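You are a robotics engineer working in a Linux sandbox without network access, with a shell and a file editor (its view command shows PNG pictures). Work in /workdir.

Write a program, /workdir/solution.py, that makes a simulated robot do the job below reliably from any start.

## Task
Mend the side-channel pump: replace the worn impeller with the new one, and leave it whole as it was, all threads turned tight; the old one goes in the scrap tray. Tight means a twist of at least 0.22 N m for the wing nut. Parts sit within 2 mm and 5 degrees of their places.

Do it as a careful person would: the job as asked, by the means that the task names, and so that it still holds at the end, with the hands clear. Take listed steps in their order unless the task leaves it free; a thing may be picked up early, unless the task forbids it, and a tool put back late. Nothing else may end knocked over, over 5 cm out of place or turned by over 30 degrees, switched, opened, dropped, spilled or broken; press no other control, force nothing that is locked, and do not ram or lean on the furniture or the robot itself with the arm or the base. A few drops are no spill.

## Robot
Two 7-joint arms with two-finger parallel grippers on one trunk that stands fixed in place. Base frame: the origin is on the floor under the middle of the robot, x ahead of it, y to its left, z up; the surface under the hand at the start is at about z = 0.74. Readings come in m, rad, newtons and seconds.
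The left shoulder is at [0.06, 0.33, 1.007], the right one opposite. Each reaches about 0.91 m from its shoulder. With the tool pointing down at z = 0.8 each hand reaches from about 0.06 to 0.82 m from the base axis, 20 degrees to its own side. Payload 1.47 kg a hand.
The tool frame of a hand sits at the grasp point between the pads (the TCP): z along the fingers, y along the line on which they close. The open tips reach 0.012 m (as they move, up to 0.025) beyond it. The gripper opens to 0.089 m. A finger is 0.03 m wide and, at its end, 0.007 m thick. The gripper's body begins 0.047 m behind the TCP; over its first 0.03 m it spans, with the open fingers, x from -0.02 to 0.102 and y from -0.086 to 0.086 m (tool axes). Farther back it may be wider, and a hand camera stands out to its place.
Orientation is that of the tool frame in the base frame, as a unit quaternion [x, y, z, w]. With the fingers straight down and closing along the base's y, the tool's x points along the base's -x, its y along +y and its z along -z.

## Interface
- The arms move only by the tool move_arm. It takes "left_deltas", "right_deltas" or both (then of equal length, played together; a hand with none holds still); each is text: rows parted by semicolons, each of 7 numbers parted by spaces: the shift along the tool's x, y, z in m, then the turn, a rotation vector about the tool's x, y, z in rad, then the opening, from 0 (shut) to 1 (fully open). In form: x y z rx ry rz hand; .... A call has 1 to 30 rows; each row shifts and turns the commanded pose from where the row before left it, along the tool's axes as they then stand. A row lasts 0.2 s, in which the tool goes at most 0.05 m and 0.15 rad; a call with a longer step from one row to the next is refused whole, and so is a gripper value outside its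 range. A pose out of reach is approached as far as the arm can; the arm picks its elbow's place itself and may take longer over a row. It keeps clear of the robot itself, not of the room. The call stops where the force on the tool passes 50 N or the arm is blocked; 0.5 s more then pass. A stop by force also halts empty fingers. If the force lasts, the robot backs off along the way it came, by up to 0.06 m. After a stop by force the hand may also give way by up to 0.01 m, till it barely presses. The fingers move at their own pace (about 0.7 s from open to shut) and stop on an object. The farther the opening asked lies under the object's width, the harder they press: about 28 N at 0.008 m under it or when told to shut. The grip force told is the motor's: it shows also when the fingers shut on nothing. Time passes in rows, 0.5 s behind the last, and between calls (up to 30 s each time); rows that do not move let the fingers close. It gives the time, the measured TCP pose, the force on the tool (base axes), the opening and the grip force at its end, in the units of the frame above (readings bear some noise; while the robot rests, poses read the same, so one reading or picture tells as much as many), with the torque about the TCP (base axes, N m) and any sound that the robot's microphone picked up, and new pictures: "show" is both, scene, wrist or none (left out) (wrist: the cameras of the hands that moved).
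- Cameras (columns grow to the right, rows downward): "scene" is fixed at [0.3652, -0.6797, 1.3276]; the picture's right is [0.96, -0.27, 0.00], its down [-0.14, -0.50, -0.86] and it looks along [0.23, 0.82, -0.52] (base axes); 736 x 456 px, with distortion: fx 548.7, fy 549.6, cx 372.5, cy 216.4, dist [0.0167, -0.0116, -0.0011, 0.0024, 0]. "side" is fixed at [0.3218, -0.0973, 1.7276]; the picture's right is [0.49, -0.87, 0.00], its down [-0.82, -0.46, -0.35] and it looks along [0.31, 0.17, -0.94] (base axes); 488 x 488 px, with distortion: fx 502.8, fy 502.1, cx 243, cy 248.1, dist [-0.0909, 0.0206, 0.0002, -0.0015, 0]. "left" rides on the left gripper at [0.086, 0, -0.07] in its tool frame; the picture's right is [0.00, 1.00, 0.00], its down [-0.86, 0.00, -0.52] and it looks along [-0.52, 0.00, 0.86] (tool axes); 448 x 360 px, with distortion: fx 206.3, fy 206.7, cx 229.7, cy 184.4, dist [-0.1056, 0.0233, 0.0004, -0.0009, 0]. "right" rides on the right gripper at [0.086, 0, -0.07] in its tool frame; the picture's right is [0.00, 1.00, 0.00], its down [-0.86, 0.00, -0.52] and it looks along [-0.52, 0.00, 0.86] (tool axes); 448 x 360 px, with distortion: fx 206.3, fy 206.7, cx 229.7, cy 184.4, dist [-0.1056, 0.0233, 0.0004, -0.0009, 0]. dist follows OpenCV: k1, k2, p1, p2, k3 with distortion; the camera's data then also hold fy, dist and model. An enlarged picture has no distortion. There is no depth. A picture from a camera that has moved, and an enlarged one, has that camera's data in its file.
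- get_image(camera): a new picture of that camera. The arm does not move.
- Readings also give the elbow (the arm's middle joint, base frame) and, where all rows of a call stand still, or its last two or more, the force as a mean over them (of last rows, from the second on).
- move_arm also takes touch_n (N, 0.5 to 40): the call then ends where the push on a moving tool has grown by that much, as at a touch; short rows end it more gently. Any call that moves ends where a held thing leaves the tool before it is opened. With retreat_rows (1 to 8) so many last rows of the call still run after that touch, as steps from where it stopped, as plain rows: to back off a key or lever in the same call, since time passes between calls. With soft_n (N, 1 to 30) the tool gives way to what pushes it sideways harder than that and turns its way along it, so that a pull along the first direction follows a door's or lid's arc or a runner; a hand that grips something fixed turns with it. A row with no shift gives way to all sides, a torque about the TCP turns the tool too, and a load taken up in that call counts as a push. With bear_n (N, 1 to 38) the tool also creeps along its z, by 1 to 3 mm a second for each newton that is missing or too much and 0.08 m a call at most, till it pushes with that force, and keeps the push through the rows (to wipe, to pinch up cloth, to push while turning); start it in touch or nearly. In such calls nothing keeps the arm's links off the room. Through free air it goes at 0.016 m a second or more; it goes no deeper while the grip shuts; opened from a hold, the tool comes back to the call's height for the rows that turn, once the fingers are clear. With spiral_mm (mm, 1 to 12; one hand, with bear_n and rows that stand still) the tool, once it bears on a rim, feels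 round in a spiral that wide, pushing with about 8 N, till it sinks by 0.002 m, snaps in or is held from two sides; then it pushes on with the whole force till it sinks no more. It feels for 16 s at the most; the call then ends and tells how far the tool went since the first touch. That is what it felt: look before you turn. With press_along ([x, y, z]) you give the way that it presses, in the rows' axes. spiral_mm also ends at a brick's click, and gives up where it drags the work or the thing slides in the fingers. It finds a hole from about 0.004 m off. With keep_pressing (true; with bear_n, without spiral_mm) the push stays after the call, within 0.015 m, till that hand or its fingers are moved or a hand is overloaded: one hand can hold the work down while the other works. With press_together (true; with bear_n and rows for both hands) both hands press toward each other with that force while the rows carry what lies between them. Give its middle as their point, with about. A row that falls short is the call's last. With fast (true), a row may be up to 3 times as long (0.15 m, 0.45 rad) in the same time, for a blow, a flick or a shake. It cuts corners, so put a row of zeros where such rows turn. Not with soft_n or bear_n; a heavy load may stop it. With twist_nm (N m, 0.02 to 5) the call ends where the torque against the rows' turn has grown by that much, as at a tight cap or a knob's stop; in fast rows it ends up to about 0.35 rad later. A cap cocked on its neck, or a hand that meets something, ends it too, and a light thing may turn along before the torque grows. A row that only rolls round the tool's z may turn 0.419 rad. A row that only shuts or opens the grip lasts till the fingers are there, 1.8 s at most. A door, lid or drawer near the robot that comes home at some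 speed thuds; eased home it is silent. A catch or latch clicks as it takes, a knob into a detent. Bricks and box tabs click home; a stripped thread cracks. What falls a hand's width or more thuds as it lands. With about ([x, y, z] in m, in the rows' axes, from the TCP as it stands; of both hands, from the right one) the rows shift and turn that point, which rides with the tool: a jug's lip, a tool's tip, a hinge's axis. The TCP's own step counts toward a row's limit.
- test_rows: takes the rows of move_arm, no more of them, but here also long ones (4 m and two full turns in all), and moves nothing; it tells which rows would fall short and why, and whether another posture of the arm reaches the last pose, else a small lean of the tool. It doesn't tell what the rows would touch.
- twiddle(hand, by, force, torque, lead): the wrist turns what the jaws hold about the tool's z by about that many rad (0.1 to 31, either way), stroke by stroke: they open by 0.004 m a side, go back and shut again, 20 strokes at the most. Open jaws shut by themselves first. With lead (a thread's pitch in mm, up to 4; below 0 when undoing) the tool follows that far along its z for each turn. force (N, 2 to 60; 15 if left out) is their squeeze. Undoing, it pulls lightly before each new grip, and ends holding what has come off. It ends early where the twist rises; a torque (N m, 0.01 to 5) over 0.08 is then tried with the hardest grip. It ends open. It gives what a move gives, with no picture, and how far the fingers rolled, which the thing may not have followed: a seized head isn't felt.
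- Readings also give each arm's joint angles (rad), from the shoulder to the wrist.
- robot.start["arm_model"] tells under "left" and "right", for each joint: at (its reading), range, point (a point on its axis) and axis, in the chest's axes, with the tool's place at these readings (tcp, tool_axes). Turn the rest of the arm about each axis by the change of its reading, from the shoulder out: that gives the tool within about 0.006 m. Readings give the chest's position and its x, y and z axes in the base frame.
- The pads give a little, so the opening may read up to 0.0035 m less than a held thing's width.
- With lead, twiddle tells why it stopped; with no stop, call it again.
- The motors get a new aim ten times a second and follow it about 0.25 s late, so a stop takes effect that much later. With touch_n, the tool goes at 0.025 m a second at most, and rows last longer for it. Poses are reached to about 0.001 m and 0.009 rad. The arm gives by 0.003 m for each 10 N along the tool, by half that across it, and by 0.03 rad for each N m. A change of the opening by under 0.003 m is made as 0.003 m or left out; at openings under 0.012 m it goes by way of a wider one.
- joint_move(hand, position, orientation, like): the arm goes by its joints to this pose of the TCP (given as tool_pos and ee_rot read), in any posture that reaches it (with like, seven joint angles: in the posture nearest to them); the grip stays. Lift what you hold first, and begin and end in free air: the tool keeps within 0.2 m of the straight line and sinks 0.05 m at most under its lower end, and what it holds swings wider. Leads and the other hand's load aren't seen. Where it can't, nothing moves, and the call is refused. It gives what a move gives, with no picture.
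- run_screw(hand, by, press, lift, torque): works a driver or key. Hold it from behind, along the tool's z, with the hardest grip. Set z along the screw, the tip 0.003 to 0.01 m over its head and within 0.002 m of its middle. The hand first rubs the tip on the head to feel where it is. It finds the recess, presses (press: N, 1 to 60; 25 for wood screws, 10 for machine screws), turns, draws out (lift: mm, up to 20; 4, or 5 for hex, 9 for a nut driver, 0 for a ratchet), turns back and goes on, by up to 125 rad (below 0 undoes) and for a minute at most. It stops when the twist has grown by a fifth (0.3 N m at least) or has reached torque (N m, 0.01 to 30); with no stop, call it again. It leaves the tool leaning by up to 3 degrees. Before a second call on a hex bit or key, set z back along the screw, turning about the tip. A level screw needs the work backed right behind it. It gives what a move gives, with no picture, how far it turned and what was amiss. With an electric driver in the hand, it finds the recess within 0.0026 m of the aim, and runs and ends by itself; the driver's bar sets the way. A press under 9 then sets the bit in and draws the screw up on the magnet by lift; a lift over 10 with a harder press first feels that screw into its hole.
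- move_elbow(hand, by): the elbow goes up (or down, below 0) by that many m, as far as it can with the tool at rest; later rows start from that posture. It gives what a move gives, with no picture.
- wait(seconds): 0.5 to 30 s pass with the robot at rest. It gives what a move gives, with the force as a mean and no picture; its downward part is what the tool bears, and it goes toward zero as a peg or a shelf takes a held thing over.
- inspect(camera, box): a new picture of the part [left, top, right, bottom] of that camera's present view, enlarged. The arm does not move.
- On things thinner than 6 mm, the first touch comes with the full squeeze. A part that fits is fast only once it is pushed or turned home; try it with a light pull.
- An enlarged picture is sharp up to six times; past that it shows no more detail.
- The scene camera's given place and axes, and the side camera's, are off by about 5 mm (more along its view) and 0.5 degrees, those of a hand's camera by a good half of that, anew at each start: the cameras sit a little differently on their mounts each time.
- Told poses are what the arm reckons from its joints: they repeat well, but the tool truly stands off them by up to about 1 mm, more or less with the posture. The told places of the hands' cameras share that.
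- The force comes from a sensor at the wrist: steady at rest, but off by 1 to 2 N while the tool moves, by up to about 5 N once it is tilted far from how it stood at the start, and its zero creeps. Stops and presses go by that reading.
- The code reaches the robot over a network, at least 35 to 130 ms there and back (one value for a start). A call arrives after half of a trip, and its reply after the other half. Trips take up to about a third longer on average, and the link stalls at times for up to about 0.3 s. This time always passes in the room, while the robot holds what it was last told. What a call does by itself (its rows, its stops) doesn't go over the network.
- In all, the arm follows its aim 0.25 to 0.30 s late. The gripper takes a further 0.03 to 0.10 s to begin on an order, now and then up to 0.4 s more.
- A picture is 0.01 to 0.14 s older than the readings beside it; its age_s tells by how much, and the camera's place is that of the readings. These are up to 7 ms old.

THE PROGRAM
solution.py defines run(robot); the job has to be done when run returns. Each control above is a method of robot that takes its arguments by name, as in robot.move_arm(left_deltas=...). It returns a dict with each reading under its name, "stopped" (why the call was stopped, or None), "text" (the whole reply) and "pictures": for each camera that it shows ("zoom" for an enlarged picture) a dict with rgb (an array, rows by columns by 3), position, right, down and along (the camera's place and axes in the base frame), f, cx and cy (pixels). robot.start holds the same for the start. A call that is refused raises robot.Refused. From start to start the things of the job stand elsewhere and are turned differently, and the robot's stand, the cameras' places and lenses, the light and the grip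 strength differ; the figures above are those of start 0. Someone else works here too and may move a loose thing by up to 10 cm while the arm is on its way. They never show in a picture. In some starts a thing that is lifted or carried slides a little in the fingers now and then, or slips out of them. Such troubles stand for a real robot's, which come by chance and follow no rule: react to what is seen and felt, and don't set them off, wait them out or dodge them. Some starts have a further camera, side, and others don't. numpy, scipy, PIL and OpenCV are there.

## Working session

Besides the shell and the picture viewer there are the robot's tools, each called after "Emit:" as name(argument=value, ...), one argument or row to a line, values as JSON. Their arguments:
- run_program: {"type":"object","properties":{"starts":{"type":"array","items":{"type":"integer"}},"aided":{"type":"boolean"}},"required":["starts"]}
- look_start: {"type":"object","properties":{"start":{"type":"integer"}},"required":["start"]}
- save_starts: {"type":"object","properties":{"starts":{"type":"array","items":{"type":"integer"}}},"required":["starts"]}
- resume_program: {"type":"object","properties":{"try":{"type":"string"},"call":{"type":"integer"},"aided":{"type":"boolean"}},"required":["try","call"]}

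Start 0 reads:
time: 0.0
left_tool_pos: [0.4516, 0.2326, 1.0658]
left_ee_rot: [-0.002, 1.0, 0.002, -0.001]
left_ft_force: [0.0, 0.0, 0.0]
left_wrist_torque: [0.0, 0.0, 0.0]
left_gripper_width: 0.0889
left_grasp_force: 0.0
left_joint angles: [1.171, -0.377, -0.768, 2.014, -0.264, 1.414, -2.655]
left_elbow: [0.0651, 0.411, 1.293]
right_tool_pos: [0.3695, -0.1303, 1.099]
right_ee_rot: [0.0, 1.0, 0.0, 0.0]
right_ft_force: [0.0, 0.0, 0.0]
right_wrist_torque: [0.0, 0.0, 0.0]
right_gripper_width: 0.0889
right_grasp_force: 0.1
right_joint angles: [1.028, -0.398, -0.358, 2.025, -0.136, 1.492, -2.435]
right_elbow: [0.041, -0.3979, 1.2959]
chest position: [0.0, -0.0001, 1.0069]
chest axes: [[1.0, 0.0004, 0.0], [-0.0004, 1.0, 0.0], [0.0, 0.0, 1.0]]
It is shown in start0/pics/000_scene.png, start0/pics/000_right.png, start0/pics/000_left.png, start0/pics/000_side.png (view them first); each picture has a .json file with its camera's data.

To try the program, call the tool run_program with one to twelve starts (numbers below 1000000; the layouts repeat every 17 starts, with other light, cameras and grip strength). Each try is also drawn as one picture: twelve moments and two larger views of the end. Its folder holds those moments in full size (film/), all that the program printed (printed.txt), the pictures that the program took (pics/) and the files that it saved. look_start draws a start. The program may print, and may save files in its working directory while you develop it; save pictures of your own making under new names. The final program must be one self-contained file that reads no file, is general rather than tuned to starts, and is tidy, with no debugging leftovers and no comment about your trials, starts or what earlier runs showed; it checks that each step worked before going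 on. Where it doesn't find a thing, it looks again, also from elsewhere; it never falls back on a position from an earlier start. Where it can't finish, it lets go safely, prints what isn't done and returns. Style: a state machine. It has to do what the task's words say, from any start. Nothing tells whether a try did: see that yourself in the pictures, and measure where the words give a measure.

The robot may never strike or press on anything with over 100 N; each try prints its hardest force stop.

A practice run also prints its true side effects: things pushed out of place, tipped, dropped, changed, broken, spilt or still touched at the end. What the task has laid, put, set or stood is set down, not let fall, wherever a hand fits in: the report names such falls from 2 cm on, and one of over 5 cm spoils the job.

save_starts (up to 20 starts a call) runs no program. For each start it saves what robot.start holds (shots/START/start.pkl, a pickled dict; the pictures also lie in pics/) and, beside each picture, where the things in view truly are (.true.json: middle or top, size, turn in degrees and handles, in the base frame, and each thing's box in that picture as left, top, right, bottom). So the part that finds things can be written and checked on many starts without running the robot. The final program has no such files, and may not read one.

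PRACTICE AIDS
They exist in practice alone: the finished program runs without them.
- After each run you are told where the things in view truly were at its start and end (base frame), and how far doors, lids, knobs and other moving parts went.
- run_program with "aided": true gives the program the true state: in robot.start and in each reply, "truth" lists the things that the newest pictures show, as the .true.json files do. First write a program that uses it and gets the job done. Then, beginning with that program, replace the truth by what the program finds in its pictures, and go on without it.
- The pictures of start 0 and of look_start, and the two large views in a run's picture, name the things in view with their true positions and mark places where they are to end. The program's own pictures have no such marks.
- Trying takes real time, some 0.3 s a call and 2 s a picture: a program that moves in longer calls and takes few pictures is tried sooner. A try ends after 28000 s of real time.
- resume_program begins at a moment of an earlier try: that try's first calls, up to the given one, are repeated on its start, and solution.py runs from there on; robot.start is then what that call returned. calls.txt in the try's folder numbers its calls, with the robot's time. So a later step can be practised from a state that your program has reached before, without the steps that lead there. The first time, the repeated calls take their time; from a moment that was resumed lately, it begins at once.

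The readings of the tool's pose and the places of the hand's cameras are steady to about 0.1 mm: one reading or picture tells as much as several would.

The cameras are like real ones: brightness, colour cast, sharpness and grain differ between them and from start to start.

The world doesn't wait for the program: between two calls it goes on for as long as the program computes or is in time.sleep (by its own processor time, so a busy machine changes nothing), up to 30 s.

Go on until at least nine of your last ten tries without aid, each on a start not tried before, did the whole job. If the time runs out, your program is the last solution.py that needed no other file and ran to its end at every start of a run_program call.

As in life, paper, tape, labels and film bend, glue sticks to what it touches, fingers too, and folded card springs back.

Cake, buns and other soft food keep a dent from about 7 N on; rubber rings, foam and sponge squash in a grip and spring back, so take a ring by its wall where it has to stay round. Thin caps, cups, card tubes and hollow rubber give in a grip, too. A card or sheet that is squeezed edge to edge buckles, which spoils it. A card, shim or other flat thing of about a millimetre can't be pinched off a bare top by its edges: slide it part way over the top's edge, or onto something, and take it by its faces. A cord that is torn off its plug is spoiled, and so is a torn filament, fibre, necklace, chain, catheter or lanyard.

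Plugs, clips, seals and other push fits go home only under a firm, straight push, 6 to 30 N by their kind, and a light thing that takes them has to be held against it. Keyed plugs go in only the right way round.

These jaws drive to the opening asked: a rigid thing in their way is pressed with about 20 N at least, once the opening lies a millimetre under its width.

```bash
cd /workdir; ls -laR . | head -60; cat start0/pics/*.json | head -150; nproc; free -g; python3 -V
```

```text
.:
total 16
drwxr-xr-x  4 agent agent 4096 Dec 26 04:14 .
drwxr-xr-x 22 root  root  4096 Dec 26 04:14 ..
drwxr-xr-x  2 agent agent 4096 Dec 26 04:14 pics
drwxr-xr-x  3 agent agent 4096 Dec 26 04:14 start0

./pics:
total 8
drwxr-xr-x 2 agent agent 4096 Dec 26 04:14 .
drwxr-xr-x 4 agent agent 4096 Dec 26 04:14 ..

./start0:
total 12
drwxr-xr-x 3 agent agent 4096 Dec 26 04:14 .
drwxr-xr-x 4 agent agent 4096 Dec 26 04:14 ..
drwxr-xr-x 2 agent agent 4096 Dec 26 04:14 pics

./start0/pics:
total 1236
drwxr-xr-x 2 agent agent   4096 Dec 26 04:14 .
drwxr-xr-x 3 agent agent   4096 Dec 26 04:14 ..
-rw-r--r-- 1 agent agent    274 Jan  1  1970 000_left.json
-rw-r--r-- 1 agent agent 185737 Jan  1  1970 000_left.png
-rw-r--r-- 1 agent agent    276 Jan  1  1970 000_right.json
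-rw-r--r-- 1 agent agent 229453 Jan  1  1970 000_right.png
-rw-r--r-- 1 agent agent    278 Jan  1  1970 000_scene.json
-rw-r--r-- 1 agent agent 520617 Jan  1  1970 000_scene.png
-rw-r--r-- 1 agent agent    277 Jan  1  1970 000_side.json
-rw-r--r-- 1 agent agent 291273 Jan  1  1970 000_side.png
{"position": [0.3648, 0.2323, 1.1356], "right": [-0.0052, 1.0, 0.0023], "down": [0.8576, 0.0033, 0.5144], "along": [0.5144, 0.0046, -0.8576], "f": 206.3, "cx": 229.7, "cy": 184.4, "fy": 206.7, "dist": [-0.1056, 0.0233, 0.0004, -0.0009, 0], "model": "radial", "age_s": 0.029}{"position": [0.2834, -0.1307, 1.1687], "right": [-0.0013, 1.0, -0.0003], "down": [0.8561, 0.0013, 0.5168], "along": [0.5168, 0.0004, -0.8561], "f": 206.3, "cx": 229.7, "cy": 184.4, "fy": 206.7, "dist": [-0.1056, 0.0233, 0.0004, -0.0009, 0], "model": "radial", "age_s": 0.018}{"position": [0.3652, -0.6797, 1.3276], "right": [0.9621, -0.2728, 0.0], "down": [-0.1414, -0.4986, -0.8552], "along": [0.2333, 0.8228, -0.5183], "f": 548.7, "cx": 372.5, "cy": 216.4, "fy": 549.6, "dist": [0.0167, -0.0116, -0.0011, 0.0024, 0], "model": "radial", "age_s": 0.049}{"position": [0.3218, -0.0973, 1.7276], "right": [0.4888, -0.8724, 0.0], "down": [-0.8162, -0.4573, -0.3531], "along": [0.308, 0.1726, -0.9356], "f": 502.8, "cx": 243.0, "cy": 248.1, "fy": 502.1, "dist": [-0.0909, 0.0206, 0.0002, -0.0015, 0], "model": "radial", "age_s": 0.104}2
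               total        used        free      shared  buff/cache   available
Mem:               3           0           3           0           0           3
Swap:              0           0           0
Python 3.13.15
```

View /workdir/start0/pics/000_scene.png

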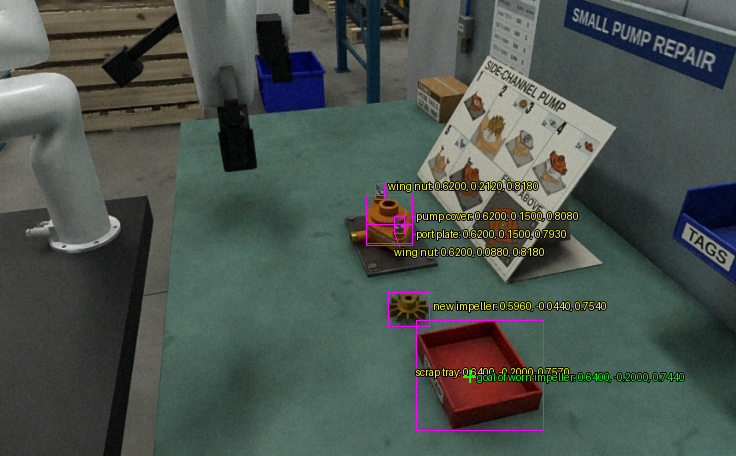

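View /workdir/start0/pics/000_right.png

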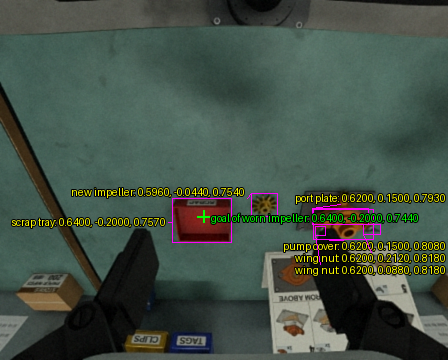

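View /workdir/start0/pics/000_left.png

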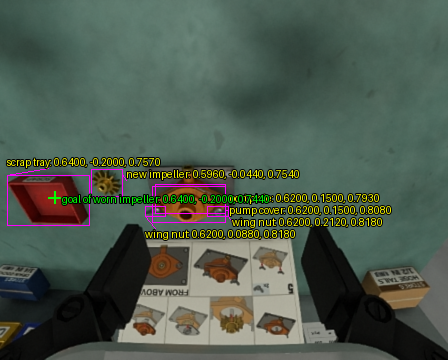

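View /workdir/start0/pics/000_side.png

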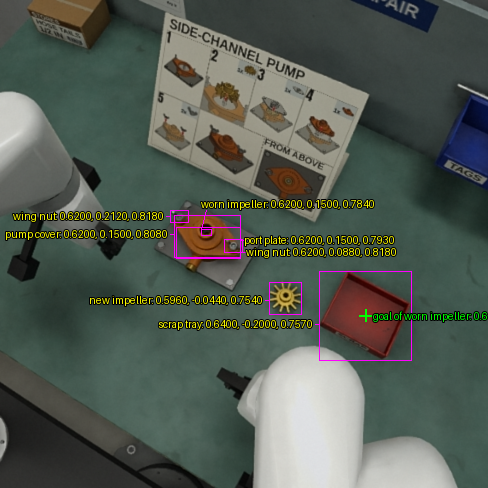

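Emit:
save_starts(
  starts=[0,1,2,3,4,5,6,7,8,9,10,11,12,13,14,15,16],
)

```text
shots/0: start.pkl, pics/000_scene.true.json, pics/000_right.true.json, pics/000_left.true.json, pics/000_side.true.json
shots/1: start.pkl, pics/000_scene.true.json, pics/000_right.true.json, pics/000_left.true.json, pics/000_side.true.json
shots/2: start.pkl, pics/000_scene.true.json, pics/000_right.true.json, pics/000_left.true.json, pics/000_side.true.json
shots/3: start.pkl, pics/000_scene.true.json, pics/000_right.true.json, pics/000_left.true.json, pics/000_side.true.json
shots/4: start.pkl, pics/000_scene.true.json, pics/000_right.true.json, pics/000_left.true.json, pics/000_side.true.json
shots/5: start.pkl, pics/000_scene.true.json, pics/000_right.true.json, pics/000_left.true.json, pics/000_side.true.json
shots/6: start.pkl, pics/000_scene.true.json, pics/000_right.true.json, pics/000_left.true.json, pics/000_side.true.json
shots/7: start.pkl, pics/000_scene.true.json, pics/000_right.true.json, pics/000_left.true.json, pics/000_side.true.json
shots/8: start.pkl, pics/000_scene.true.json, pics/000_right.true.json, pics/000_left.true.json, pics/000_side.true.json
shots/9: start.pkl, pics/000_scene.true.json, pics/000_right.true.json, pics/000_left.true.json, pics/000_side.true.json
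shots/10: start.pkl, pics/000_scene.true.json, pics/000_right.true.json, pics/000_left.true.json, pics/000_side.true.json
shots/11: start.pkl, pics/000_scene.true.json, pics/000_right.true.json, pics/000_left.true.json, pics/000_side.true.json
shots/12: start.pkl, pics/000_scene.true.json, pics/000_right.true.json, pics/000_left.true.json, pics/000_side.true.json
shots/13: start.pkl, pics/000_scene.true.json, pics/000_right.true.json, pics/000_left.true.json, pics/000_side.true.json
shots/14: start.pkl, pics/000_scene.true.json, pics/000_right.true.json, pics/000_left.true.json, pics/000_side.true.json
shots/15: start.pkl, pics/000_scene.true.json, pics/000_right.true.json, pics/000_left.true.json, pics/000_side.true.json
shots/16: start.pkl, pics/000_scene.true.json, pics/000_right.true.json, pics/000_left.true.json, pics/000_side.true.json
```

```bash
cd /workdir; ls shots/0/pics; cat shots/0/pics/000_side.true.json; echo; python3 -c "
import pickle,pprint
d=pickle.load(open('shots/0/start.pkl','rb'))
for k,v in d.items():
    if k=='pictures':
        for c,p in v.items(): print(c,{a:(b.shape if a=='rgb' else b) for a,b in p.items()})
    else: print(k, repr(v))
"; pip list 2>/dev/null
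```

```text
000_left.json
000_left.png
000_left.true.json
000_right.json
000_right.png
000_right.true.json
000_scene.json
000_scene.png
000_scene.true.json
000_side.json
000_side.png
000_side.true.json
{"time_s": 0.0, "things": [{"name": "new impeller", "centre": [0.596, -0.044, 0.754], "size": [0.064, 0.064, 0.028], "yaw": -140.0, "tilt": 0, "foot_top_z": [0.74, 0.768], "box": [269, 282, 301, 314]}, {"name": "port plate", "centre": [0.62, 0.15, 0.793], "size": [0.148, 0.085, 0.018], "yaw": -90.0, "tilt": 0, "foot_top_z": [0.784, 0.802], "box": [176, 227, 240, 258]}, {"name": "pump cover", "centre": [0.62, 0.15, 0.808], "size": [0.148, 0.085, 0.038], "yaw": -90.0, "tilt": 0, "foot_top_z": [0.789, 0.827], "box": [174, 215, 240, 257]}, {"name": "wing nut", "centre": [0.62, 0.212, 0.818], "size": [0.039, 0.017, 0.02], "yaw": -90.0, "tilt": 0, "foot_top_z": [0.808, 0.828], "box": [170, 210, 188, 222]}, {"name": "wing nut", "centre": [0.62, 0.088, 0.818], "size": [0.039, 0.017, 0.02], "yaw": -90.0, "tilt": 0, "foot_top_z": [0.808, 0.828], "box": [224, 239, 242, 252]}, {"name": "worn impeller", "centre": [0.62, 0.15, 0.784], "size": [0.064, 0.064, 0.028], "yaw": -90.0, "tilt": 0, "foot_top_z": [0.77, 0.798], "box": [201, 229, 211, 235]}, {"name": "scrap tray", "top": [0.64, -0.2, 0.744], "size": [0.128, 0.108], "yaw": 90.0}, {"name": "scrap tray", "centre": [0.64, -0.2, 0.757], "size": [0.14, 0.12, 0.035], "yaw": -90.0, "tilt": 0, "foot_top_z": [0.74, 0.775], "box": [319, 271, 411, 360]}]}
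stopped None
text 'time: 0.0\nleft_tool_pos: [0.4516, 0.2326, 1.0658]\nleft_ee_rot: [-0.002, 1.0, 0.002, -0.001]\nleft_ft_force: [0.0, 0.0, 0.0]\nleft_wrist_torque: [0.0, 0.0, 0.0]\nleft_gripper_width: 0.0889\nleft_grasp_force: 0.0\nleft_joint angles: [1.171, -0.377, -0.768, 2.014, -0.264, 1.414, -2.655]\nleft_elbow: [0.0651, 0.411, 1.293]\nright_tool_pos: [0.3695, -0.1303, 1.099]\nright_ee_rot: [0.0, 1.0, 0.0, 0.0]\nright_ft_force: [0.0, 0.0, 0.0]\nright_wrist_torque: [0.0, 0.0, 0.0]\nright_gripper_width: 0.0889\nright_grasp_force: 0.1\nright_joint angles: [1.028, -0.398, -0.358, 2.025, -0.136, 1.492, -2.435]\nright_elbow: [0.041, -0.3979, 1.2959]\nchest position: [0.0, -0.0001, 1.0069]\nchest axes: [[1.0, 0.0004, 0.0], [-0.0004, 1.0, 0.0], [0.0, 0.0, 1.0]]'
time 0.0
left_tool_pos [0.4516, 0.2326, 1.0658]
left_ee_rot [-0.002, 1.0, 0.002, -0.001]
left_ft_force [0.0, 0.0, 0.0]
left_wrist_torque [0.0, 0.0, 0.0]
left_gripper_width 0.0889
left_grasp_force 0.0
left_joint angles [1.171, -0.377, -0.768, 2.014, -0.264, 1.414, -2.655]
left_elbow [0.0651, 0.411, 1.293]
right_tool_pos [0.3695, -0.1303, 1.099]
right_ee_rot [0.0, 1.0, 0.0, 0.0]
right_ft_force [0.0, 0.0, 0.0]
right_wrist_torque [0.0, 0.0, 0.0]
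right_gripper_width 0.0889
right_grasp_force 0.1
right_joint angles [1.028, -0.398, -0.358, 2.025, -0.136, 1.492, -2.435]
right_elbow [0.041, -0.3979, 1.2959]
chest position [0.0, -0.0001, 1.0069]
chest axes [[1.0, 0.0004, 0.0], [-0.0004, 1.0, 0.0], [0.0, 0.0, 1.0]]
scene {'position': array([ 0.3652, -0.6797,  1.3276]), 'right': array([ 0.9621, -0.2728,  0.    ]), 'down': array([-0.1414, -0.4986, -0.8552]), 'along': array([ 0.2333,  0.8228, -0.5183]), 'f': 548.7, 'cx': 372.5, 'cy': 216.4, 'fy': 549.6, 'dist': array([ 0.0167, -0.0116, -0.0011,  0.0024,  0.    ]), 'model': 'radial', 'age_s': 0.049, 'rgb': (456, 736, 3)}
right {'position': array([ 0.2834, -0.1307,  1.1687]), 'right': array([-1.3e-03,  1.0e+00, -3.0e-04]), 'down': array([0.8561, 0.0013, 0.5168]), 'along': array([ 5.168e-01,  4.000e-04, -8.561e-01]), 'f': 206.3, 'cx': 229.7, 'cy': 184.4, 'fy': 206.7, 'dist': array([-0.1056,  0.0233,  0.0004, -0.0009,  0.    ]), 'model': 'radial', 'age_s': 0.018, 'rgb': (360, 448, 3)}
left {'position': array([0.3648, 0.2323, 1.1356]), 'right': array([-0.0052,  1.    ,  0.0023]), 'down': array([0.8576, 0.0033, 0.5144]), 'along': array([ 0.5144,  0.0046, -0.8576]), 'f': 206.3, 'cx': 229.7, 'cy': 184.4, 'fy': 206.7, 'dist': array([-0.1056,  0.0233,  0.0004, -0.0009,  0.    ]), 'model': 'radial', 'age_s': 0.029, 'rgb': (360, 448, 3)}
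side {'position': array([ 0.3218, -0.0973,  1.7276]), 'right': array([ 0.4888, -0.8724,  0.    ]), 'down': array([-0.8162, -0.4573, -0.3531]), 'along': array([ 0.308 ,  0.1726, -0.9356]), 'f': 502.8, 'cx': 243.0, 'cy': 248.1, 'fy': 502.1, 'dist': array([-0.0909,  0.0206,  0.0002, -0.0015,  0.    ]), 'model': 'radial', 'age_s': 0.104, 'rgb': (488, 488, 3)}
arm_model {'left': {'at': [1.17112, -0.37734, -0.76812, 2.01376, -0.26389, 1.41407, -2.65534], 'range': [[-3.05433, 3.05433], [-2.02458, 2.05949], [-3.05433, 3.05433], [-0.05236, 3.15905], [-3.05433, 3.05433], [-1.65806, 3.10669], [-3.05433, 3.05433]], 'point': [[0.06, 0.33, 0.0], [0.06, 0.33, 0.0], [0.018, 0.4294, 0.2724], [0.0652, 0.4113, 0.2863], [0.3847, 0.2668, 0.3057], [0.3847, 0.2668, 0.3057], [0.4519, 0.2318, 0.2085]], 'axis': [[0.0, 0.0, -1.0], [0.9212, 0.3892, 0.0], [0.1434, -0.3394, -0.9297], [0.4112, 0.8749, -0.256], [-0.8748, 0.4577, 0.1591], [0.4638, 0.8859, 0.0016], [0.002, -0.0029, 1.0]], 'slides': [False, False, False, False, False, False, False], 'tcp': [0.4516, 0.2323, 0.0587], 'tool_axes': [[-1.0, -0.0039, 0.002], [-0.0039, 1.0, 0.0029], [-0.002, 0.0029, -1.0]]}, 'right': {'at': [1.0287, -0.39706, -0.35762, 2.02511, -0.13631, 1.49138, -2.43421], 'range': [[-3.05433, 3.05433], [-2.02458, 2.05949], [-3.05433, 3.05433], [-0.05236, 3.15905], [-3.05433, 3.05433], [-1.65806, 3.10669], [-3.05433, 3.05433]], 'point': [[0.06, -0.33, 0.0], [0.06, -0.33, 0.0], [0.0015, -0.4271, 0.2702], [0.0407, -0.3977, 0.2892], [0.3116, -0.1798, 0.3387], [0.3116, -0.1798, 0.3387], [0.3694, -0.1304, 0.2417]], 'axis': [[0.0, 0.0, 1.0], [-0.8566, 0.516, 0.0], [-0.1996, -0.3313, 0.9222], [-0.6358, 0.7599, 0.1354], [0.7575, 0.648, -0.0791], [-0.65, 0.7599, -0.0001], [0.0002, 0.0, -1.0]], 'slides': [False, False, False, False, False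, False, False], 'tcp': [0.3694, -0.1304, 0.0919], 'tool_axes': [[-1.0, -0.0002, -0.0002], [-0.0002, 1.0, 0.0], [0.0002, 0.0, -1.0]]}}
```

```bash
cd /workdir; python3 -c "
import json,glob,pickle
for s in range(17):
    seen={}
    for f in sorted(glob.glob(f'shots/{s}/pics/*.true.json')):
        d=json.load(open(f))
        L=d if isinstance(d,list) else d.get('things',d)
        for t in L:
            k=(t['name'],tuple(t.get('middle',t.get('top',[]))))
            seen[k]=t
    d=pickle.load(open(f'shots/{s}/start.pkl','rb'))
    print('---',s,list(d['pictures']), d['left_tool_pos'], d['right_tool_pos'],d['chest position'])
    for k,t in sorted(seen.items()): print('  ',{a:b for a,b in t.items() if a!='box'})
"
```

```text
--- 0 ['scene', 'right', 'left', 'side'] [0.4516, 0.2326, 1.0658] [0.3695, -0.1303, 1.099] [0.0, -0.0001, 1.0069]
   {'name': 'new impeller', 'centre': [0.596, -0.044, 0.754], 'size': [0.064, 0.064, 0.028], 'yaw': -140.0, 'tilt': 0, 'foot_top_z': [0.74, 0.768]}
   {'name': 'port plate', 'centre': [0.62, 0.15, 0.793], 'size': [0.148, 0.085, 0.018], 'yaw': -90.0, 'tilt': 0, 'foot_top_z': [0.784, 0.802]}
   {'name': 'pump cover', 'centre': [0.62, 0.15, 0.808], 'size': [0.148, 0.085, 0.038], 'yaw': -90.0, 'tilt': 0, 'foot_top_z': [0.789, 0.827]}
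   {'name': 'scrap tray', 'centre': [0.64, -0.2, 0.757], 'size': [0.14, 0.12, 0.035], 'yaw': -90.0, 'tilt': 0, 'foot_top_z': [0.74, 0.775]}
   {'name': 'scrap tray', 'top': [0.64, -0.2, 0.744], 'size': [0.128, 0.108], 'yaw': 90.0}
   {'name': 'wing nut', 'centre': [0.62, 0.088, 0.818], 'size': [0.039, 0.017, 0.02], 'yaw': -90.0, 'tilt': 0, 'foot_top_z': [0.808, 0.828]}
   {'name': 'worn impeller', 'centre': [0.62, 0.15, 0.784], 'size': [0.064, 0.064, 0.028], 'yaw': -90.0, 'tilt': 0, 'foot_top_z': [0.77, 0.798]}
--- 1 ['scene', 'right', 'left', 'side'] [0.3634, 0.1459, 1.1027] [0.3614, -0.1511, 1.1148] [-0.0001, 0.0, 1.0071]
   {'name': 'new impeller', 'centre': [0.611, -0.13, 0.754], 'size': [0.064, 0.064, 0.028], 'yaw': 169.0, 'tilt': 0, 'foot_top_z': [0.74, 0.768]}
   {'name': 'port plate', 'centre': [0.67, 0.05, 0.793], 'size': [0.148, 0.085, 0.018], 'yaw': -90.0, 'tilt': 0, 'foot_top_z': [0.784, 0.802]}
   {'name': 'pump cover', 'centre': [0.67, 0.05, 0.808], 'size': [0.148, 0.085, 0.038], 'yaw': -90.0, 'tilt': 0, 'foot_top_z': [0.789, 0.827]}
   {'name': 'scrap tray', 'top': [0.69, -0.3, 0.744], 'size': [0.128, 0.108], 'yaw': 90.0}
   {'name': 'wing nut', 'centre': [0.67, -0.012, 0.818], 'size': [0.039, 0.017, 0.02], 'yaw': -90.0, 'tilt': 0, 'foot_top_z': [0.808, 0.828]}
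   {'name': 'worn impeller', 'centre': [0.67, 0.05, 0.784], 'size': [0.064, 0.064, 0.028], 'yaw': -90.0, 'tilt': 0, 'foot_top_z': [0.77, 0.798]}
--- 2 ['scene', 'right', 'left', 'side'] [0.4182, 0.1983, 1.0777] [0.3837, -0.078, 1.0862] [0.0, 0.0001, 1.007]
   {'name': 'new impeller', 'centre': [0.723, 0.115, 0.754], 'size': [0.064, 0.064, 0.028], 'yaw': -70.0, 'tilt': 0, 'foot_top_z': [0.74, 0.768]}
   {'name': 'port plate', 'centre': [0.62, 0.15, 0.793], 'size': [0.148, 0.085, 0.018], 'yaw': -90.0, 'tilt': 0, 'foot_top_z': [0.784, 0.802]}
   {'name': 'pump cover', 'centre': [0.62, 0.15, 0.808], 'size': [0.148, 0.085, 0.038], 'yaw': -90.0, 'tilt': 0, 'foot_top_z': [0.789, 0.827]}
   {'name': 'scrap tray', 'centre': [0.64, -0.2, 0.757], 'size': [0.14, 0.12, 0.035], 'yaw': -90.0, 'tilt': 0, 'foot_top_z': [0.74, 0.775]}
   {'name': 'scrap tray', 'top': [0.64, -0.2, 0.744], 'size': [0.128, 0.108], 'yaw': 90.0}
   {'name': 'wing nut', 'centre': [0.62, 0.088, 0.818], 'size': [0.039, 0.017, 0.02], 'yaw': -90.0, 'tilt': 0, 'foot_top_z': [0.808, 0.828]}
   {'name': 'worn impeller', 'centre': [0.62, 0.15, 0.784], 'size': [0.064, 0.064, 0.028], 'yaw': -90.0, 'tilt': 0, 'foot_top_z': [0.77, 0.798]}
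--- 3 ['scene', 'right', 'left', 'side'] [0.4096, 0.216, 1.0924] [0.3739, -0.1171, 1.0911] [-0.0001, 0.0001, 1.0069]
   {'name': 'new impeller', 'centre': [0.446, -0.013, 0.754], 'size': [0.064, 0.064, 0.028], 'yaw': 156.0, 'tilt': 0, 'foot_top_z': [0.74, 0.768]}
   {'name': 'port plate', 'centre': [0.62, 0.15, 0.793], 'size': [0.148, 0.085, 0.018], 'yaw': -90.0, 'tilt': 0, 'foot_top_z': [0.784, 0.802]}
   {'name': 'pump cover', 'centre': [0.62, 0.15, 0.808], 'size': [0.148, 0.085, 0.038], 'yaw': -90.0, 'tilt': 0, 'foot_top_z': [0.789, 0.827]}
   {'name': 'scrap tray', 'centre': [0.64, -0.2, 0.757], 'size': [0.14, 0.12, 0.035], 'yaw': -90.0, 'tilt': 0, 'foot_top_z': [0.74, 0.775]}
   {'name': 'scrap tray', 'top': [0.64, -0.2, 0.744], 'size': [0.128, 0.108], 'yaw': 90.0}
   {'name': 'wing nut', 'centre': [0.62, 0.088, 0.818], 'size': [0.039, 0.017, 0.02], 'yaw': -90.0, 'tilt': 0, 'foot_top_z': [0.808, 0.828]}
   {'name': 'worn impeller', 'centre': [0.62, 0.15, 0.784], 'size': [0.064, 0.064, 0.028], 'yaw': -90.0, 'tilt': 0, 'foot_top_z': [0.77, 0.798]}
--- 4 ['scene', 'right', 'left', 'side'] [0.382, 0.2608, 1.0925] [0.4581, -0.0679, 1.0319] [0.0001, -0.0, 1.007]
   {'name': 'new impeller', 'centre': [0.639, 0.12, 0.754], 'size': [0.064, 0.064, 0.028], 'yaw': -59.0, 'tilt': 0, 'foot_top_z': [0.74, 0.768]}
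   {'name': 'port plate', 'centre': [0.72, 0.25, 0.793], 'size': [0.148, 0.085, 0.018], 'yaw': -90.0, 'tilt': 0, 'foot_top_z': [0.784, 0.802]}
   {'name': 'pump cover', 'centre': [0.72, 0.25, 0.808], 'size': [0.148, 0.085, 0.038], 'yaw': -90.0, 'tilt': 0, 'foot_top_z': [0.789, 0.827]}
   {'name': 'scrap tray', 'centre': [0.74, -0.1, 0.757], 'size': [0.14, 0.12, 0.035], 'yaw': -90.0, 'tilt': 0, 'foot_top_z': [0.74, 0.775]}
   {'name': 'scrap tray', 'top': [0.74, -0.1, 0.744], 'size': [0.128, 0.108], 'yaw': 90.0}
   {'name': 'wing nut', 'centre': [0.72, 0.188, 0.818], 'size': [0.039, 0.017, 0.02], 'yaw': -90.0, 'tilt': 0, 'foot_top_z': [0.808, 0.828]}
   {'name': 'worn impeller', 'centre': [0.72, 0.25, 0.784], 'size': [0.064, 0.064, 0.028], 'yaw': -90.0, 'tilt': 0, 'foot_top_z': [0.77, 0.798]}
--- 5 ['scene', 'right', 'left', 'side'] [0.3432, 0.1889, 1.1145] [0.427, -0.1774, 1.0717] [0.0001, -0.0001, 1.007]
   {'name': 'new impeller', 'centre': [0.647, -0.033, 0.754], 'size': [0.064, 0.064, 0.028], 'yaw': -164.0, 'tilt': 0, 'foot_top_z': [0.74, 0.768]}
   {'name': 'port plate', 'centre': [0.62, 0.15, 0.793], 'size': [0.148, 0.085, 0.018], 'yaw': -90.0, 'tilt': 0, 'foot_top_z': [0.784, 0.802]}
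   {'name': 'pump cover', 'centre': [0.62, 0.15, 0.808], 'size': [0.148, 0.085, 0.038], 'yaw': -90.0, 'tilt': 0, 'foot_top_z': [0.789, 0.827]}
   {'name': 'scrap tray', 'centre': [0.64, -0.2, 0.757], 'size': [0.14, 0.12, 0.035], 'yaw': -90.0, 'tilt': 0, 'foot_top_z': [0.74, 0.775]}
   {'name': 'scrap tray', 'top': [0.64, -0.2, 0.744], 'size': [0.128, 0.108], 'yaw': 90.0}
   {'name': 'wing nut', 'centre': [0.62, 0.088, 0.818], 'size': [0.039, 0.017, 0.02], 'yaw': -90.0, 'tilt': 0, 'foot_top_z': [0.808, 0.828]}
   {'name': 'worn impeller', 'centre': [0.62, 0.15, 0.784], 'size': [0.064, 0.064, 0.028], 'yaw': -90.0, 'tilt': 0, 'foot_top_z': [0.77, 0.798]}
--- 6 ['scene', 'right', 'left', 'side'] [0.4523, 0.263, 1.044] [0.4275, -0.1776, 1.0585] [-0.0, -0.0, 1.007]
   {'name': 'leaflet', 'centre': [0.849, 0.26, 0.873], 'size': [0.42, 0.193, 0.265], 'yaw': -90.0, 'tilt': 0, 'foot_top_z': [0.74, 1.005]}
   {'name': 'new impeller', 'centre': [0.628, -0.02, 0.754], 'size': [0.064, 0.064, 0.028], 'yaw': 73.0, 'tilt': 0, 'foot_top_z': [0.74, 0.768]}
   {'name': 'port plate', 'centre': [0.67, 0.15, 0.793], 'size': [0.148, 0.085, 0.018], 'yaw': -90.0, 'tilt': 0, 'foot_top_z': [0.784, 0.802]}
   {'name': 'pump cover', 'centre': [0.67, 0.15, 0.808], 'size': [0.148, 0.085, 0.038], 'yaw': -90.0, 'tilt': 0, 'foot_top_z': [0.789, 0.827]}
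   {'name': 'scrap tray', 'centre': [0.69, -0.2, 0.757], 'size': [0.14, 0.12, 0.035], 'yaw': -90.0, 'tilt': 0, 'foot_top_z': [0.74, 0.775]}
   {'name': 'scrap tray', 'top': [0.69, -0.2, 0.744], 'size': [0.128, 0.108], 'yaw': 90.0}
   {'name': 'wing nut', 'centre': [0.67, 0.088, 0.818], 'size': [0.039, 0.017, 0.02], 'yaw': -90.0, 'tilt': 0, 'foot_top_z': [0.808, 0.828]}
--- 7 ['scene', 'right', 'left', 'side'] [0.4598, 0.2954, 1.0614] [0.3696, -0.1297, 1.0764] [-0.0001, 0.0, 1.0071]
   {'name': 'new impeller', 'centre': [0.675, -0.002, 0.754], 'size': [0.064, 0.064, 0.028], 'yaw': 115.0, 'tilt': 0, 'foot_top_z': [0.74, 0.768]}
   {'name': 'port plate', 'centre': [0.62, 0.15, 0.793], 'size': [0.148, 0.085, 0.018], 'yaw': -90.0, 'tilt': 0, 'foot_top_z': [0.784, 0.802]}
   {'name': 'pump cover', 'centre': [0.62, 0.15, 0.808], 'size': [0.148, 0.085, 0.038], 'yaw': -90.0, 'tilt': 0, 'foot_top_z': [0.789, 0.827]}
   {'name': 'scrap tray', 'centre': [0.64, -0.2, 0.757], 'size': [0.14, 0.12, 0.035], 'yaw': -90.0, 'tilt': 0, 'foot_top_z': [0.74, 0.775]}
   {'name': 'scrap tray', 'top': [0.64, -0.2, 0.744], 'size': [0.128, 0.108], 'yaw': 90.0}
   {'name': 'wing nut', 'centre': [0.62, 0.088, 0.818], 'size': [0.039, 0.017, 0.02], 'yaw': -90.0, 'tilt': 0, 'foot_top_z': [0.808, 0.828]}
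   {'name': 'worn impeller', 'centre': [0.62, 0.15, 0.784], 'size': [0.064, 0.064, 0.028], 'yaw': -90.0, 'tilt': 0, 'foot_top_z': [0.77, 0.798]}
--- 8 ['scene', 'right', 'left', 'side'] [0.3255, 0.6301, 1.0938] [0.3724, -0.1208, 1.0899] [0.0001, 0.0001, 1.007]
   {'name': 'new impeller', 'centre': [0.569, -0.047, 0.754], 'size': [0.064, 0.064, 0.028], 'yaw': 81.0, 'tilt': 0, 'foot_top_z': [0.74, 0.768]}
   {'name': 'port plate', 'centre': [0.62, 0.15, 0.793], 'size': [0.148, 0.085, 0.018], 'yaw': -90.0, 'tilt': 0, 'foot_top_z': [0.784, 0.802]}
   {'name': 'pump cover', 'centre': [0.62, 0.15, 0.808], 'size': [0.148, 0.085, 0.038], 'yaw': -90.0, 'tilt': 0, 'foot_top_z': [0.789, 0.827]}
   {'name': 'scrap tray', 'centre': [0.64, -0.2, 0.757], 'size': [0.14, 0.12, 0.035], 'yaw': -90.0, 'tilt': 0, 'foot_top_z': [0.74, 0.775]}
   {'name': 'scrap tray', 'top': [0.64, -0.2, 0.744], 'size': [0.128, 0.108], 'yaw': 90.0}
   {'name': 'wing nut', 'centre': [0.62, 0.088, 0.818], 'size': [0.039, 0.017, 0.02], 'yaw': -90.0, 'tilt': 0, 'foot_top_z': [0.808, 0.828]}
   {'name': 'worn impeller', 'centre': [0.62, 0.15, 0.784], 'size': [0.064, 0.064, 0.028], 'yaw': -90.0, 'tilt': 0, 'foot_top_z': [0.77, 0.798]}
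--- 9 ['scene', 'right', 'left', 'side'] [0.4143, 0.2063, 1.0732] [0.443, -0.1336, 1.0429] [0.0, -0.0001, 1.007]
   {'name': 'new impeller', 'centre': [0.691, -0.038, 0.754], 'size': [0.064, 0.064, 0.028], 'yaw': 90.0, 'tilt': 0, 'foot_top_z': [0.74, 0.768]}
   {'name': 'port plate', 'centre': [0.62, 0.1, 0.793], 'size': [0.148, 0.085, 0.018], 'yaw': -90.0, 'tilt': 0, 'foot_top_z': [0.784, 0.802]}
   {'name': 'pump cover', 'centre': [0.62, 0.1, 0.808], 'size': [0.148, 0.085, 0.038], 'yaw': -90.0, 'tilt': 0, 'foot_top_z': [0.789, 0.827]}
   {'name': 'scrap tray', 'centre': [0.64, -0.25, 0.757], 'size': [0.14, 0.12, 0.035], 'yaw': -90.0, 'tilt': 0, 'foot_top_z': [0.74, 0.775]}
   {'name': 'scrap tray', 'top': [0.64, -0.25, 0.744], 'size': [0.128, 0.108], 'yaw': 90.0}
   {'name': 'wing nut', 'centre': [0.62, 0.038, 0.818], 'size': [0.039, 0.017, 0.02], 'yaw': -90.0, 'tilt': 0, 'foot_top_z': [0.808, 0.828]}
   {'name': 'worn impeller', 'centre': [0.62, 0.1, 0.784], 'size': [0.064, 0.064, 0.028], 'yaw': -90.0, 'tilt': 0, 'foot_top_z': [0.77, 0.798]}
--- 10 ['scene', 'right', 'left', 'side'] [0.3816, 0.2624, 1.0689] [0.4449, -0.1276, 1.0576] [-0.0001, 0.0001, 1.0069]
   {'name': 'new impeller', 'centre': [0.603, -0.005, 0.754], 'size': [0.064, 0.064, 0.028], 'yaw': -163.0, 'tilt': 0, 'foot_top_z': [0.74, 0.768]}
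   {'name': 'port plate', 'centre': [0.62, 0.15, 0.793], 'size': [0.148, 0.085, 0.018], 'yaw': -90.0, 'tilt': 0, 'foot_top_z': [0.784, 0.802]}
   {'name': 'pump cover', 'centre': [0.62, 0.15, 0.808], 'size': [0.148, 0.085, 0.038], 'yaw': -90.0, 'tilt': 0, 'foot_top_z': [0.789, 0.827]}
   {'name': 'scrap tray', 'centre': [0.64, -0.2, 0.757], 'size': [0.14, 0.12, 0.035], 'yaw': -90.0, 'tilt': 0, 'foot_top_z': [0.74, 0.775]}
   {'name': 'scrap tray', 'top': [0.64, -0.2, 0.744], 'size': [0.128, 0.108], 'yaw': 90.0}
   {'name': 'wing nut', 'centre': [0.62, 0.088, 0.818], 'size': [0.039, 0.017, 0.02], 'yaw': -90.0, 'tilt': 0, 'foot_top_z': [0.808, 0.828]}
   {'name': 'worn impeller', 'centre': [0.62, 0.15, 0.784], 'size': [0.064, 0.064, 0.028], 'yaw': -90.0, 'tilt': 0, 'foot_top_z': [0.77, 0.798]}
--- 11 ['scene', 'right', 'left', 'side'] [0.3943, 0.2424, 1.0591] [0.3711, -0.1248, 1.1047] [-0.0, 0.0001, 1.007]
   {'name': 'new impeller', 'centre': [0.619, 0.237, 0.754], 'size': [0.064, 0.064, 0.028], 'yaw': -33.0, 'tilt': 0, 'foot_top_z': [0.74, 0.768]}
   {'name': 'port plate', 'centre': [0.67, 0.1, 0.793], 'size': [0.148, 0.085, 0.018], 'yaw': -90.0, 'tilt': 0, 'foot_top_z': [0.784, 0.802]}
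   {'name': 'pump cover', 'centre': [0.67, 0.1, 0.808], 'size': [0.148, 0.085, 0.038], 'yaw': -90.0, 'tilt': 0, 'foot_top_z': [0.789, 0.827]}
   {'name': 'scrap tray', 'top': [0.69, -0.25, 0.744], 'size': [0.128, 0.108], 'yaw': 90.0}
   {'name': 'wing nut', 'centre': [0.67, 0.038, 0.818], 'size': [0.039, 0.017, 0.02], 'yaw': -90.0, 'tilt': 0, 'foot_top_z': [0.808, 0.828]}
   {'name': 'worn impeller', 'centre': [0.67, 0.1, 0.784], 'size': [0.064, 0.064, 0.028], 'yaw': -90.0, 'tilt': 0, 'foot_top_z': [0.77, 0.798]}
--- 12 ['scene', 'right', 'left', 'side'] [0.4576, 0.2754, 1.0294] [0.4497, -0.109, 1.0157] [-0.0001, 0.0001, 1.0069]
   {'name': 'leaflet', 'centre': [0.832, 0.26, 0.873], 'size': [0.42, 0.193, 0.265], 'yaw': -88.0, 'tilt': 0, 'foot_top_z': [0.74, 1.005]}
   {'name': 'new impeller', 'centre': [0.648, 0.023, 0.754], 'size': [0.064, 0.064, 0.028], 'yaw': -74.0, 'tilt': 0, 'foot_top_z': [0.74, 0.768]}
   {'name': 'port plate', 'centre': [0.62, 0.15, 0.793], 'size': [0.148, 0.085, 0.018], 'yaw': -90.0, 'tilt': 0, 'foot_top_z': [0.784, 0.802]}
   {'name': 'pump cover', 'centre': [0.62, 0.15, 0.808], 'size': [0.148, 0.085, 0.038], 'yaw': -90.0, 'tilt': 0, 'foot_top_z': [0.789, 0.827]}
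   {'name': 'scrap tray', 'centre': [0.64, -0.2, 0.757], 'size': [0.14, 0.12, 0.035], 'yaw': -90.0, 'tilt': 0, 'foot_top_z': [0.74, 0.775]}
   {'name': 'scrap tray', 'top': [0.64, -0.2, 0.744], 'size': [0.128, 0.108], 'yaw': 90.0}
   {'name': 'wing nut', 'centre': [0.62, 0.088, 0.818], 'size': [0.039, 0.017, 0.02], 'yaw': -90.0, 'tilt': 0, 'foot_top_z': [0.808, 0.828]}
   {'name': 'worn impeller', 'centre': [0.62, 0.15, 0.784], 'size': [0.064, 0.064, 0.028], 'yaw': -90.0, 'tilt': 0, 'foot_top_z': [0.77, 0.798]}
--- 13 ['scene', 'right', 'left', 'side'] [0.3934, 0.3652, 1.0545] [0.4627, -0.0153, 1.0088] [-0.0001, -0.0, 1.0071]
   {'name': 'new impeller', 'centre': [0.504, 0.106, 0.754], 'size': [0.064, 0.064, 0.028], 'yaw': 136.0, 'tilt': 0, 'foot_top_z': [0.74, 0.768]}
   {'name': 'port plate', 'centre': [0.62, 0.25, 0.793], 'size': [0.148, 0.085, 0.018], 'yaw': -90.0, 'tilt': 0, 'foot_top_z': [0.784, 0.802]}
   {'name': 'pump cover', 'centre': [0.62, 0.25, 0.808], 'size': [0.148, 0.085, 0.038], 'yaw': -90.0, 'tilt': 0, 'foot_top_z': [0.789, 0.827]}
   {'name': 'scrap tray', 'centre': [0.64, -0.1, 0.757], 'size': [0.14, 0.12, 0.035], 'yaw': -90.0, 'tilt': 0, 'foot_top_z': [0.74, 0.775]}
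   {'name': 'scrap tray', 'top': [0.64, -0.1, 0.744], 'size': [0.128, 0.108], 'yaw': 90.0}
   {'name': 'wing nut', 'centre': [0.62, 0.188, 0.818], 'size': [0.039, 0.017, 0.02], 'yaw': -90.0, 'tilt': 0, 'foot_top_z': [0.808, 0.828]}
   {'name': 'worn impeller', 'centre': [0.62, 0.25, 0.784], 'size': [0.064, 0.064, 0.028], 'yaw': -90.0, 'tilt': 0, 'foot_top_z': [0.77, 0.798]}
--- 14 ['scene', 'right', 'left', 'side'] [0.433, 0.3129, 1.0553] [0.3869, -0.0607, 1.0508] [-0.0, -0.0001, 1.0069]
   {'name': 'new impeller', 'centre': [0.609, 0.062, 0.754], 'size': [0.064, 0.064, 0.028], 'yaw': -98.0, 'tilt': 0, 'foot_top_z': [0.74, 0.768]}
   {'name': 'port plate', 'centre': [0.72, 0.2, 0.793], 'size': [0.148, 0.085, 0.018], 'yaw': -90.0, 'tilt': 0, 'foot_top_z': [0.784, 0.802]}
   {'name': 'pump cover', 'centre': [0.72, 0.2, 0.808], 'size': [0.148, 0.085, 0.038], 'yaw': -90.0, 'tilt': 0, 'foot_top_z': [0.789, 0.827]}
   {'name': 'scrap tray', 'top': [0.74, -0.15, 0.744], 'size': [0.128, 0.108], 'yaw': 90.0}
   {'name': 'wing nut', 'centre': [0.72, 0.138, 0.818], 'size': [0.039, 0.017, 0.02], 'yaw': -90.0, 'tilt': 0, 'foot_top_z': [0.808, 0.828]}
   {'name': 'worn impeller', 'centre': [0.72, 0.2, 0.784], 'size': [0.064, 0.064, 0.028], 'yaw': -90.0, 'tilt': 0, 'foot_top_z': [0.77, 0.798]}
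--- 15 ['scene', 'right', 'left', 'side'] [0.3358, 0.2014, 1.1152] [0.4426, -0.1353, 1.0202] [0.0, 0.0002, 1.0071]
   {'name': 'new impeller', 'centre': [0.71, -0.015, 0.754], 'size': [0.064, 0.064, 0.028], 'yaw': -85.0, 'tilt': 0, 'foot_top_z': [0.74, 0.768]}
   {'name': 'port plate', 'centre': [0.62, 0.15, 0.793], 'size': [0.148, 0.085, 0.018], 'yaw': -90.0, 'tilt': 0, 'foot_top_z': [0.784, 0.802]}
   {'name': 'pump cover', 'centre': [0.62, 0.15, 0.808], 'size': [0.148, 0.085, 0.038], 'yaw': -90.0, 'tilt': 0, 'foot_top_z': [0.789, 0.827]}
   {'name': 'scrap tray', 'centre': [0.64, -0.2, 0.757], 'size': [0.14, 0.12, 0.035], 'yaw': -90.0, 'tilt': 0, 'foot_top_z': [0.74, 0.775]}
   {'name': 'scrap tray', 'top': [0.64, -0.2, 0.744], 'size': [0.128, 0.108], 'yaw': 90.0}
   {'name': 'wing nut', 'centre': [0.62, 0.088, 0.818], 'size': [0.039, 0.017, 0.02], 'yaw': -90.0, 'tilt': 0, 'foot_top_z': [0.808, 0.828]}
   {'name': 'worn impeller', 'centre': [0.62, 0.15, 0.784], 'size': [0.064, 0.064, 0.028], 'yaw': -90.0, 'tilt': 0, 'foot_top_z': [0.77, 0.798]}
--- 16 ['scene', 'right', 'left', 'side'] [0.4623, 0.255, 1.0608] [0.3579, -0.1588, 1.1129] [0.0001, -0.0001, 1.0071]
   {'name': 'new impeller', 'centre': [0.478, 0.011, 0.754], 'size': [0.064, 0.064, 0.028], 'yaw': 66.0, 'tilt': 0, 'foot_top_z': [0.74, 0.768]}
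   {'name': 'port plate', 'centre': [0.62, 0.05, 0.793], 'size': [0.148, 0.085, 0.018], 'yaw': -90.0, 'tilt': 0, 'foot_top_z': [0.784, 0.802]}
   {'name': 'pump cover', 'centre': [0.62, 0.05, 0.808], 'size': [0.148, 0.085, 0.038], 'yaw': -90.0, 'tilt': 0, 'foot_top_z': [0.789, 0.827]}
   {'name': 'scrap tray', 'top': [0.635, -0.16, 0.744], 'size': [0.128, 0.108], 'yaw': 0.0}
   {'name': 'wing nut', 'centre': [0.62, -0.012, 0.818], 'size': [0.039, 0.017, 0.02], 'yaw': -90.0, 'tilt': 0, 'foot_top_z': [0.808, 0.828]}
   {'name': 'worn impeller', 'centre': [0.62, 0.05, 0.784], 'size': [0.064, 0.064, 0.028], 'yaw': -90.0, 'tilt': 0, 'foot_top_z': [0.77, 0.798]}
```

```bash
cd /workdir; mkdir -p tmp; python3 -c "
from PIL import Image
for name,ss in (('a',range(0,6)),('b',range(6,12)),('c',range(12,17))):
    W=Image.new('RGB',(736*2,456*3))
    for i,s in enumerate(ss):
        W.paste(Image.open(f'shots/{s}/pics/000_scene.png'),((i%2)*736,(i//2)*456))
    W.save(f'tmp/scene_{name}.png')
W=Image.new('RGB',(488*4,488*3))
for i,s in enumerate(range(1,13)):
    W.paste(Image.open(f'shots/{s}/pics/000_side.png'),((i%4)*488,(i//4)*488))
W.save('tmp/side_a.png')
"; python3 -c "import scipy,cv2,numpy,PIL;print(scipy.__version__,cv2.__version__,numpy.__version__,PIL.__version__)"; python3 -c "import matplotlib" ; python3 -c "import sklearn"
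```

```text
1.16.1 4.12.0 2.3.5 12.3.0Traceback (most recent call last):
  File "<string>", line 1, in <module>
    import matplotlib
ModuleNotFoundError: No module named 'matplotlib'
Traceback (most recent call last):
  File "<string>", line 1, in <module>
    import sklearn
ModuleNotFoundError: No module named 'sklearn'
```

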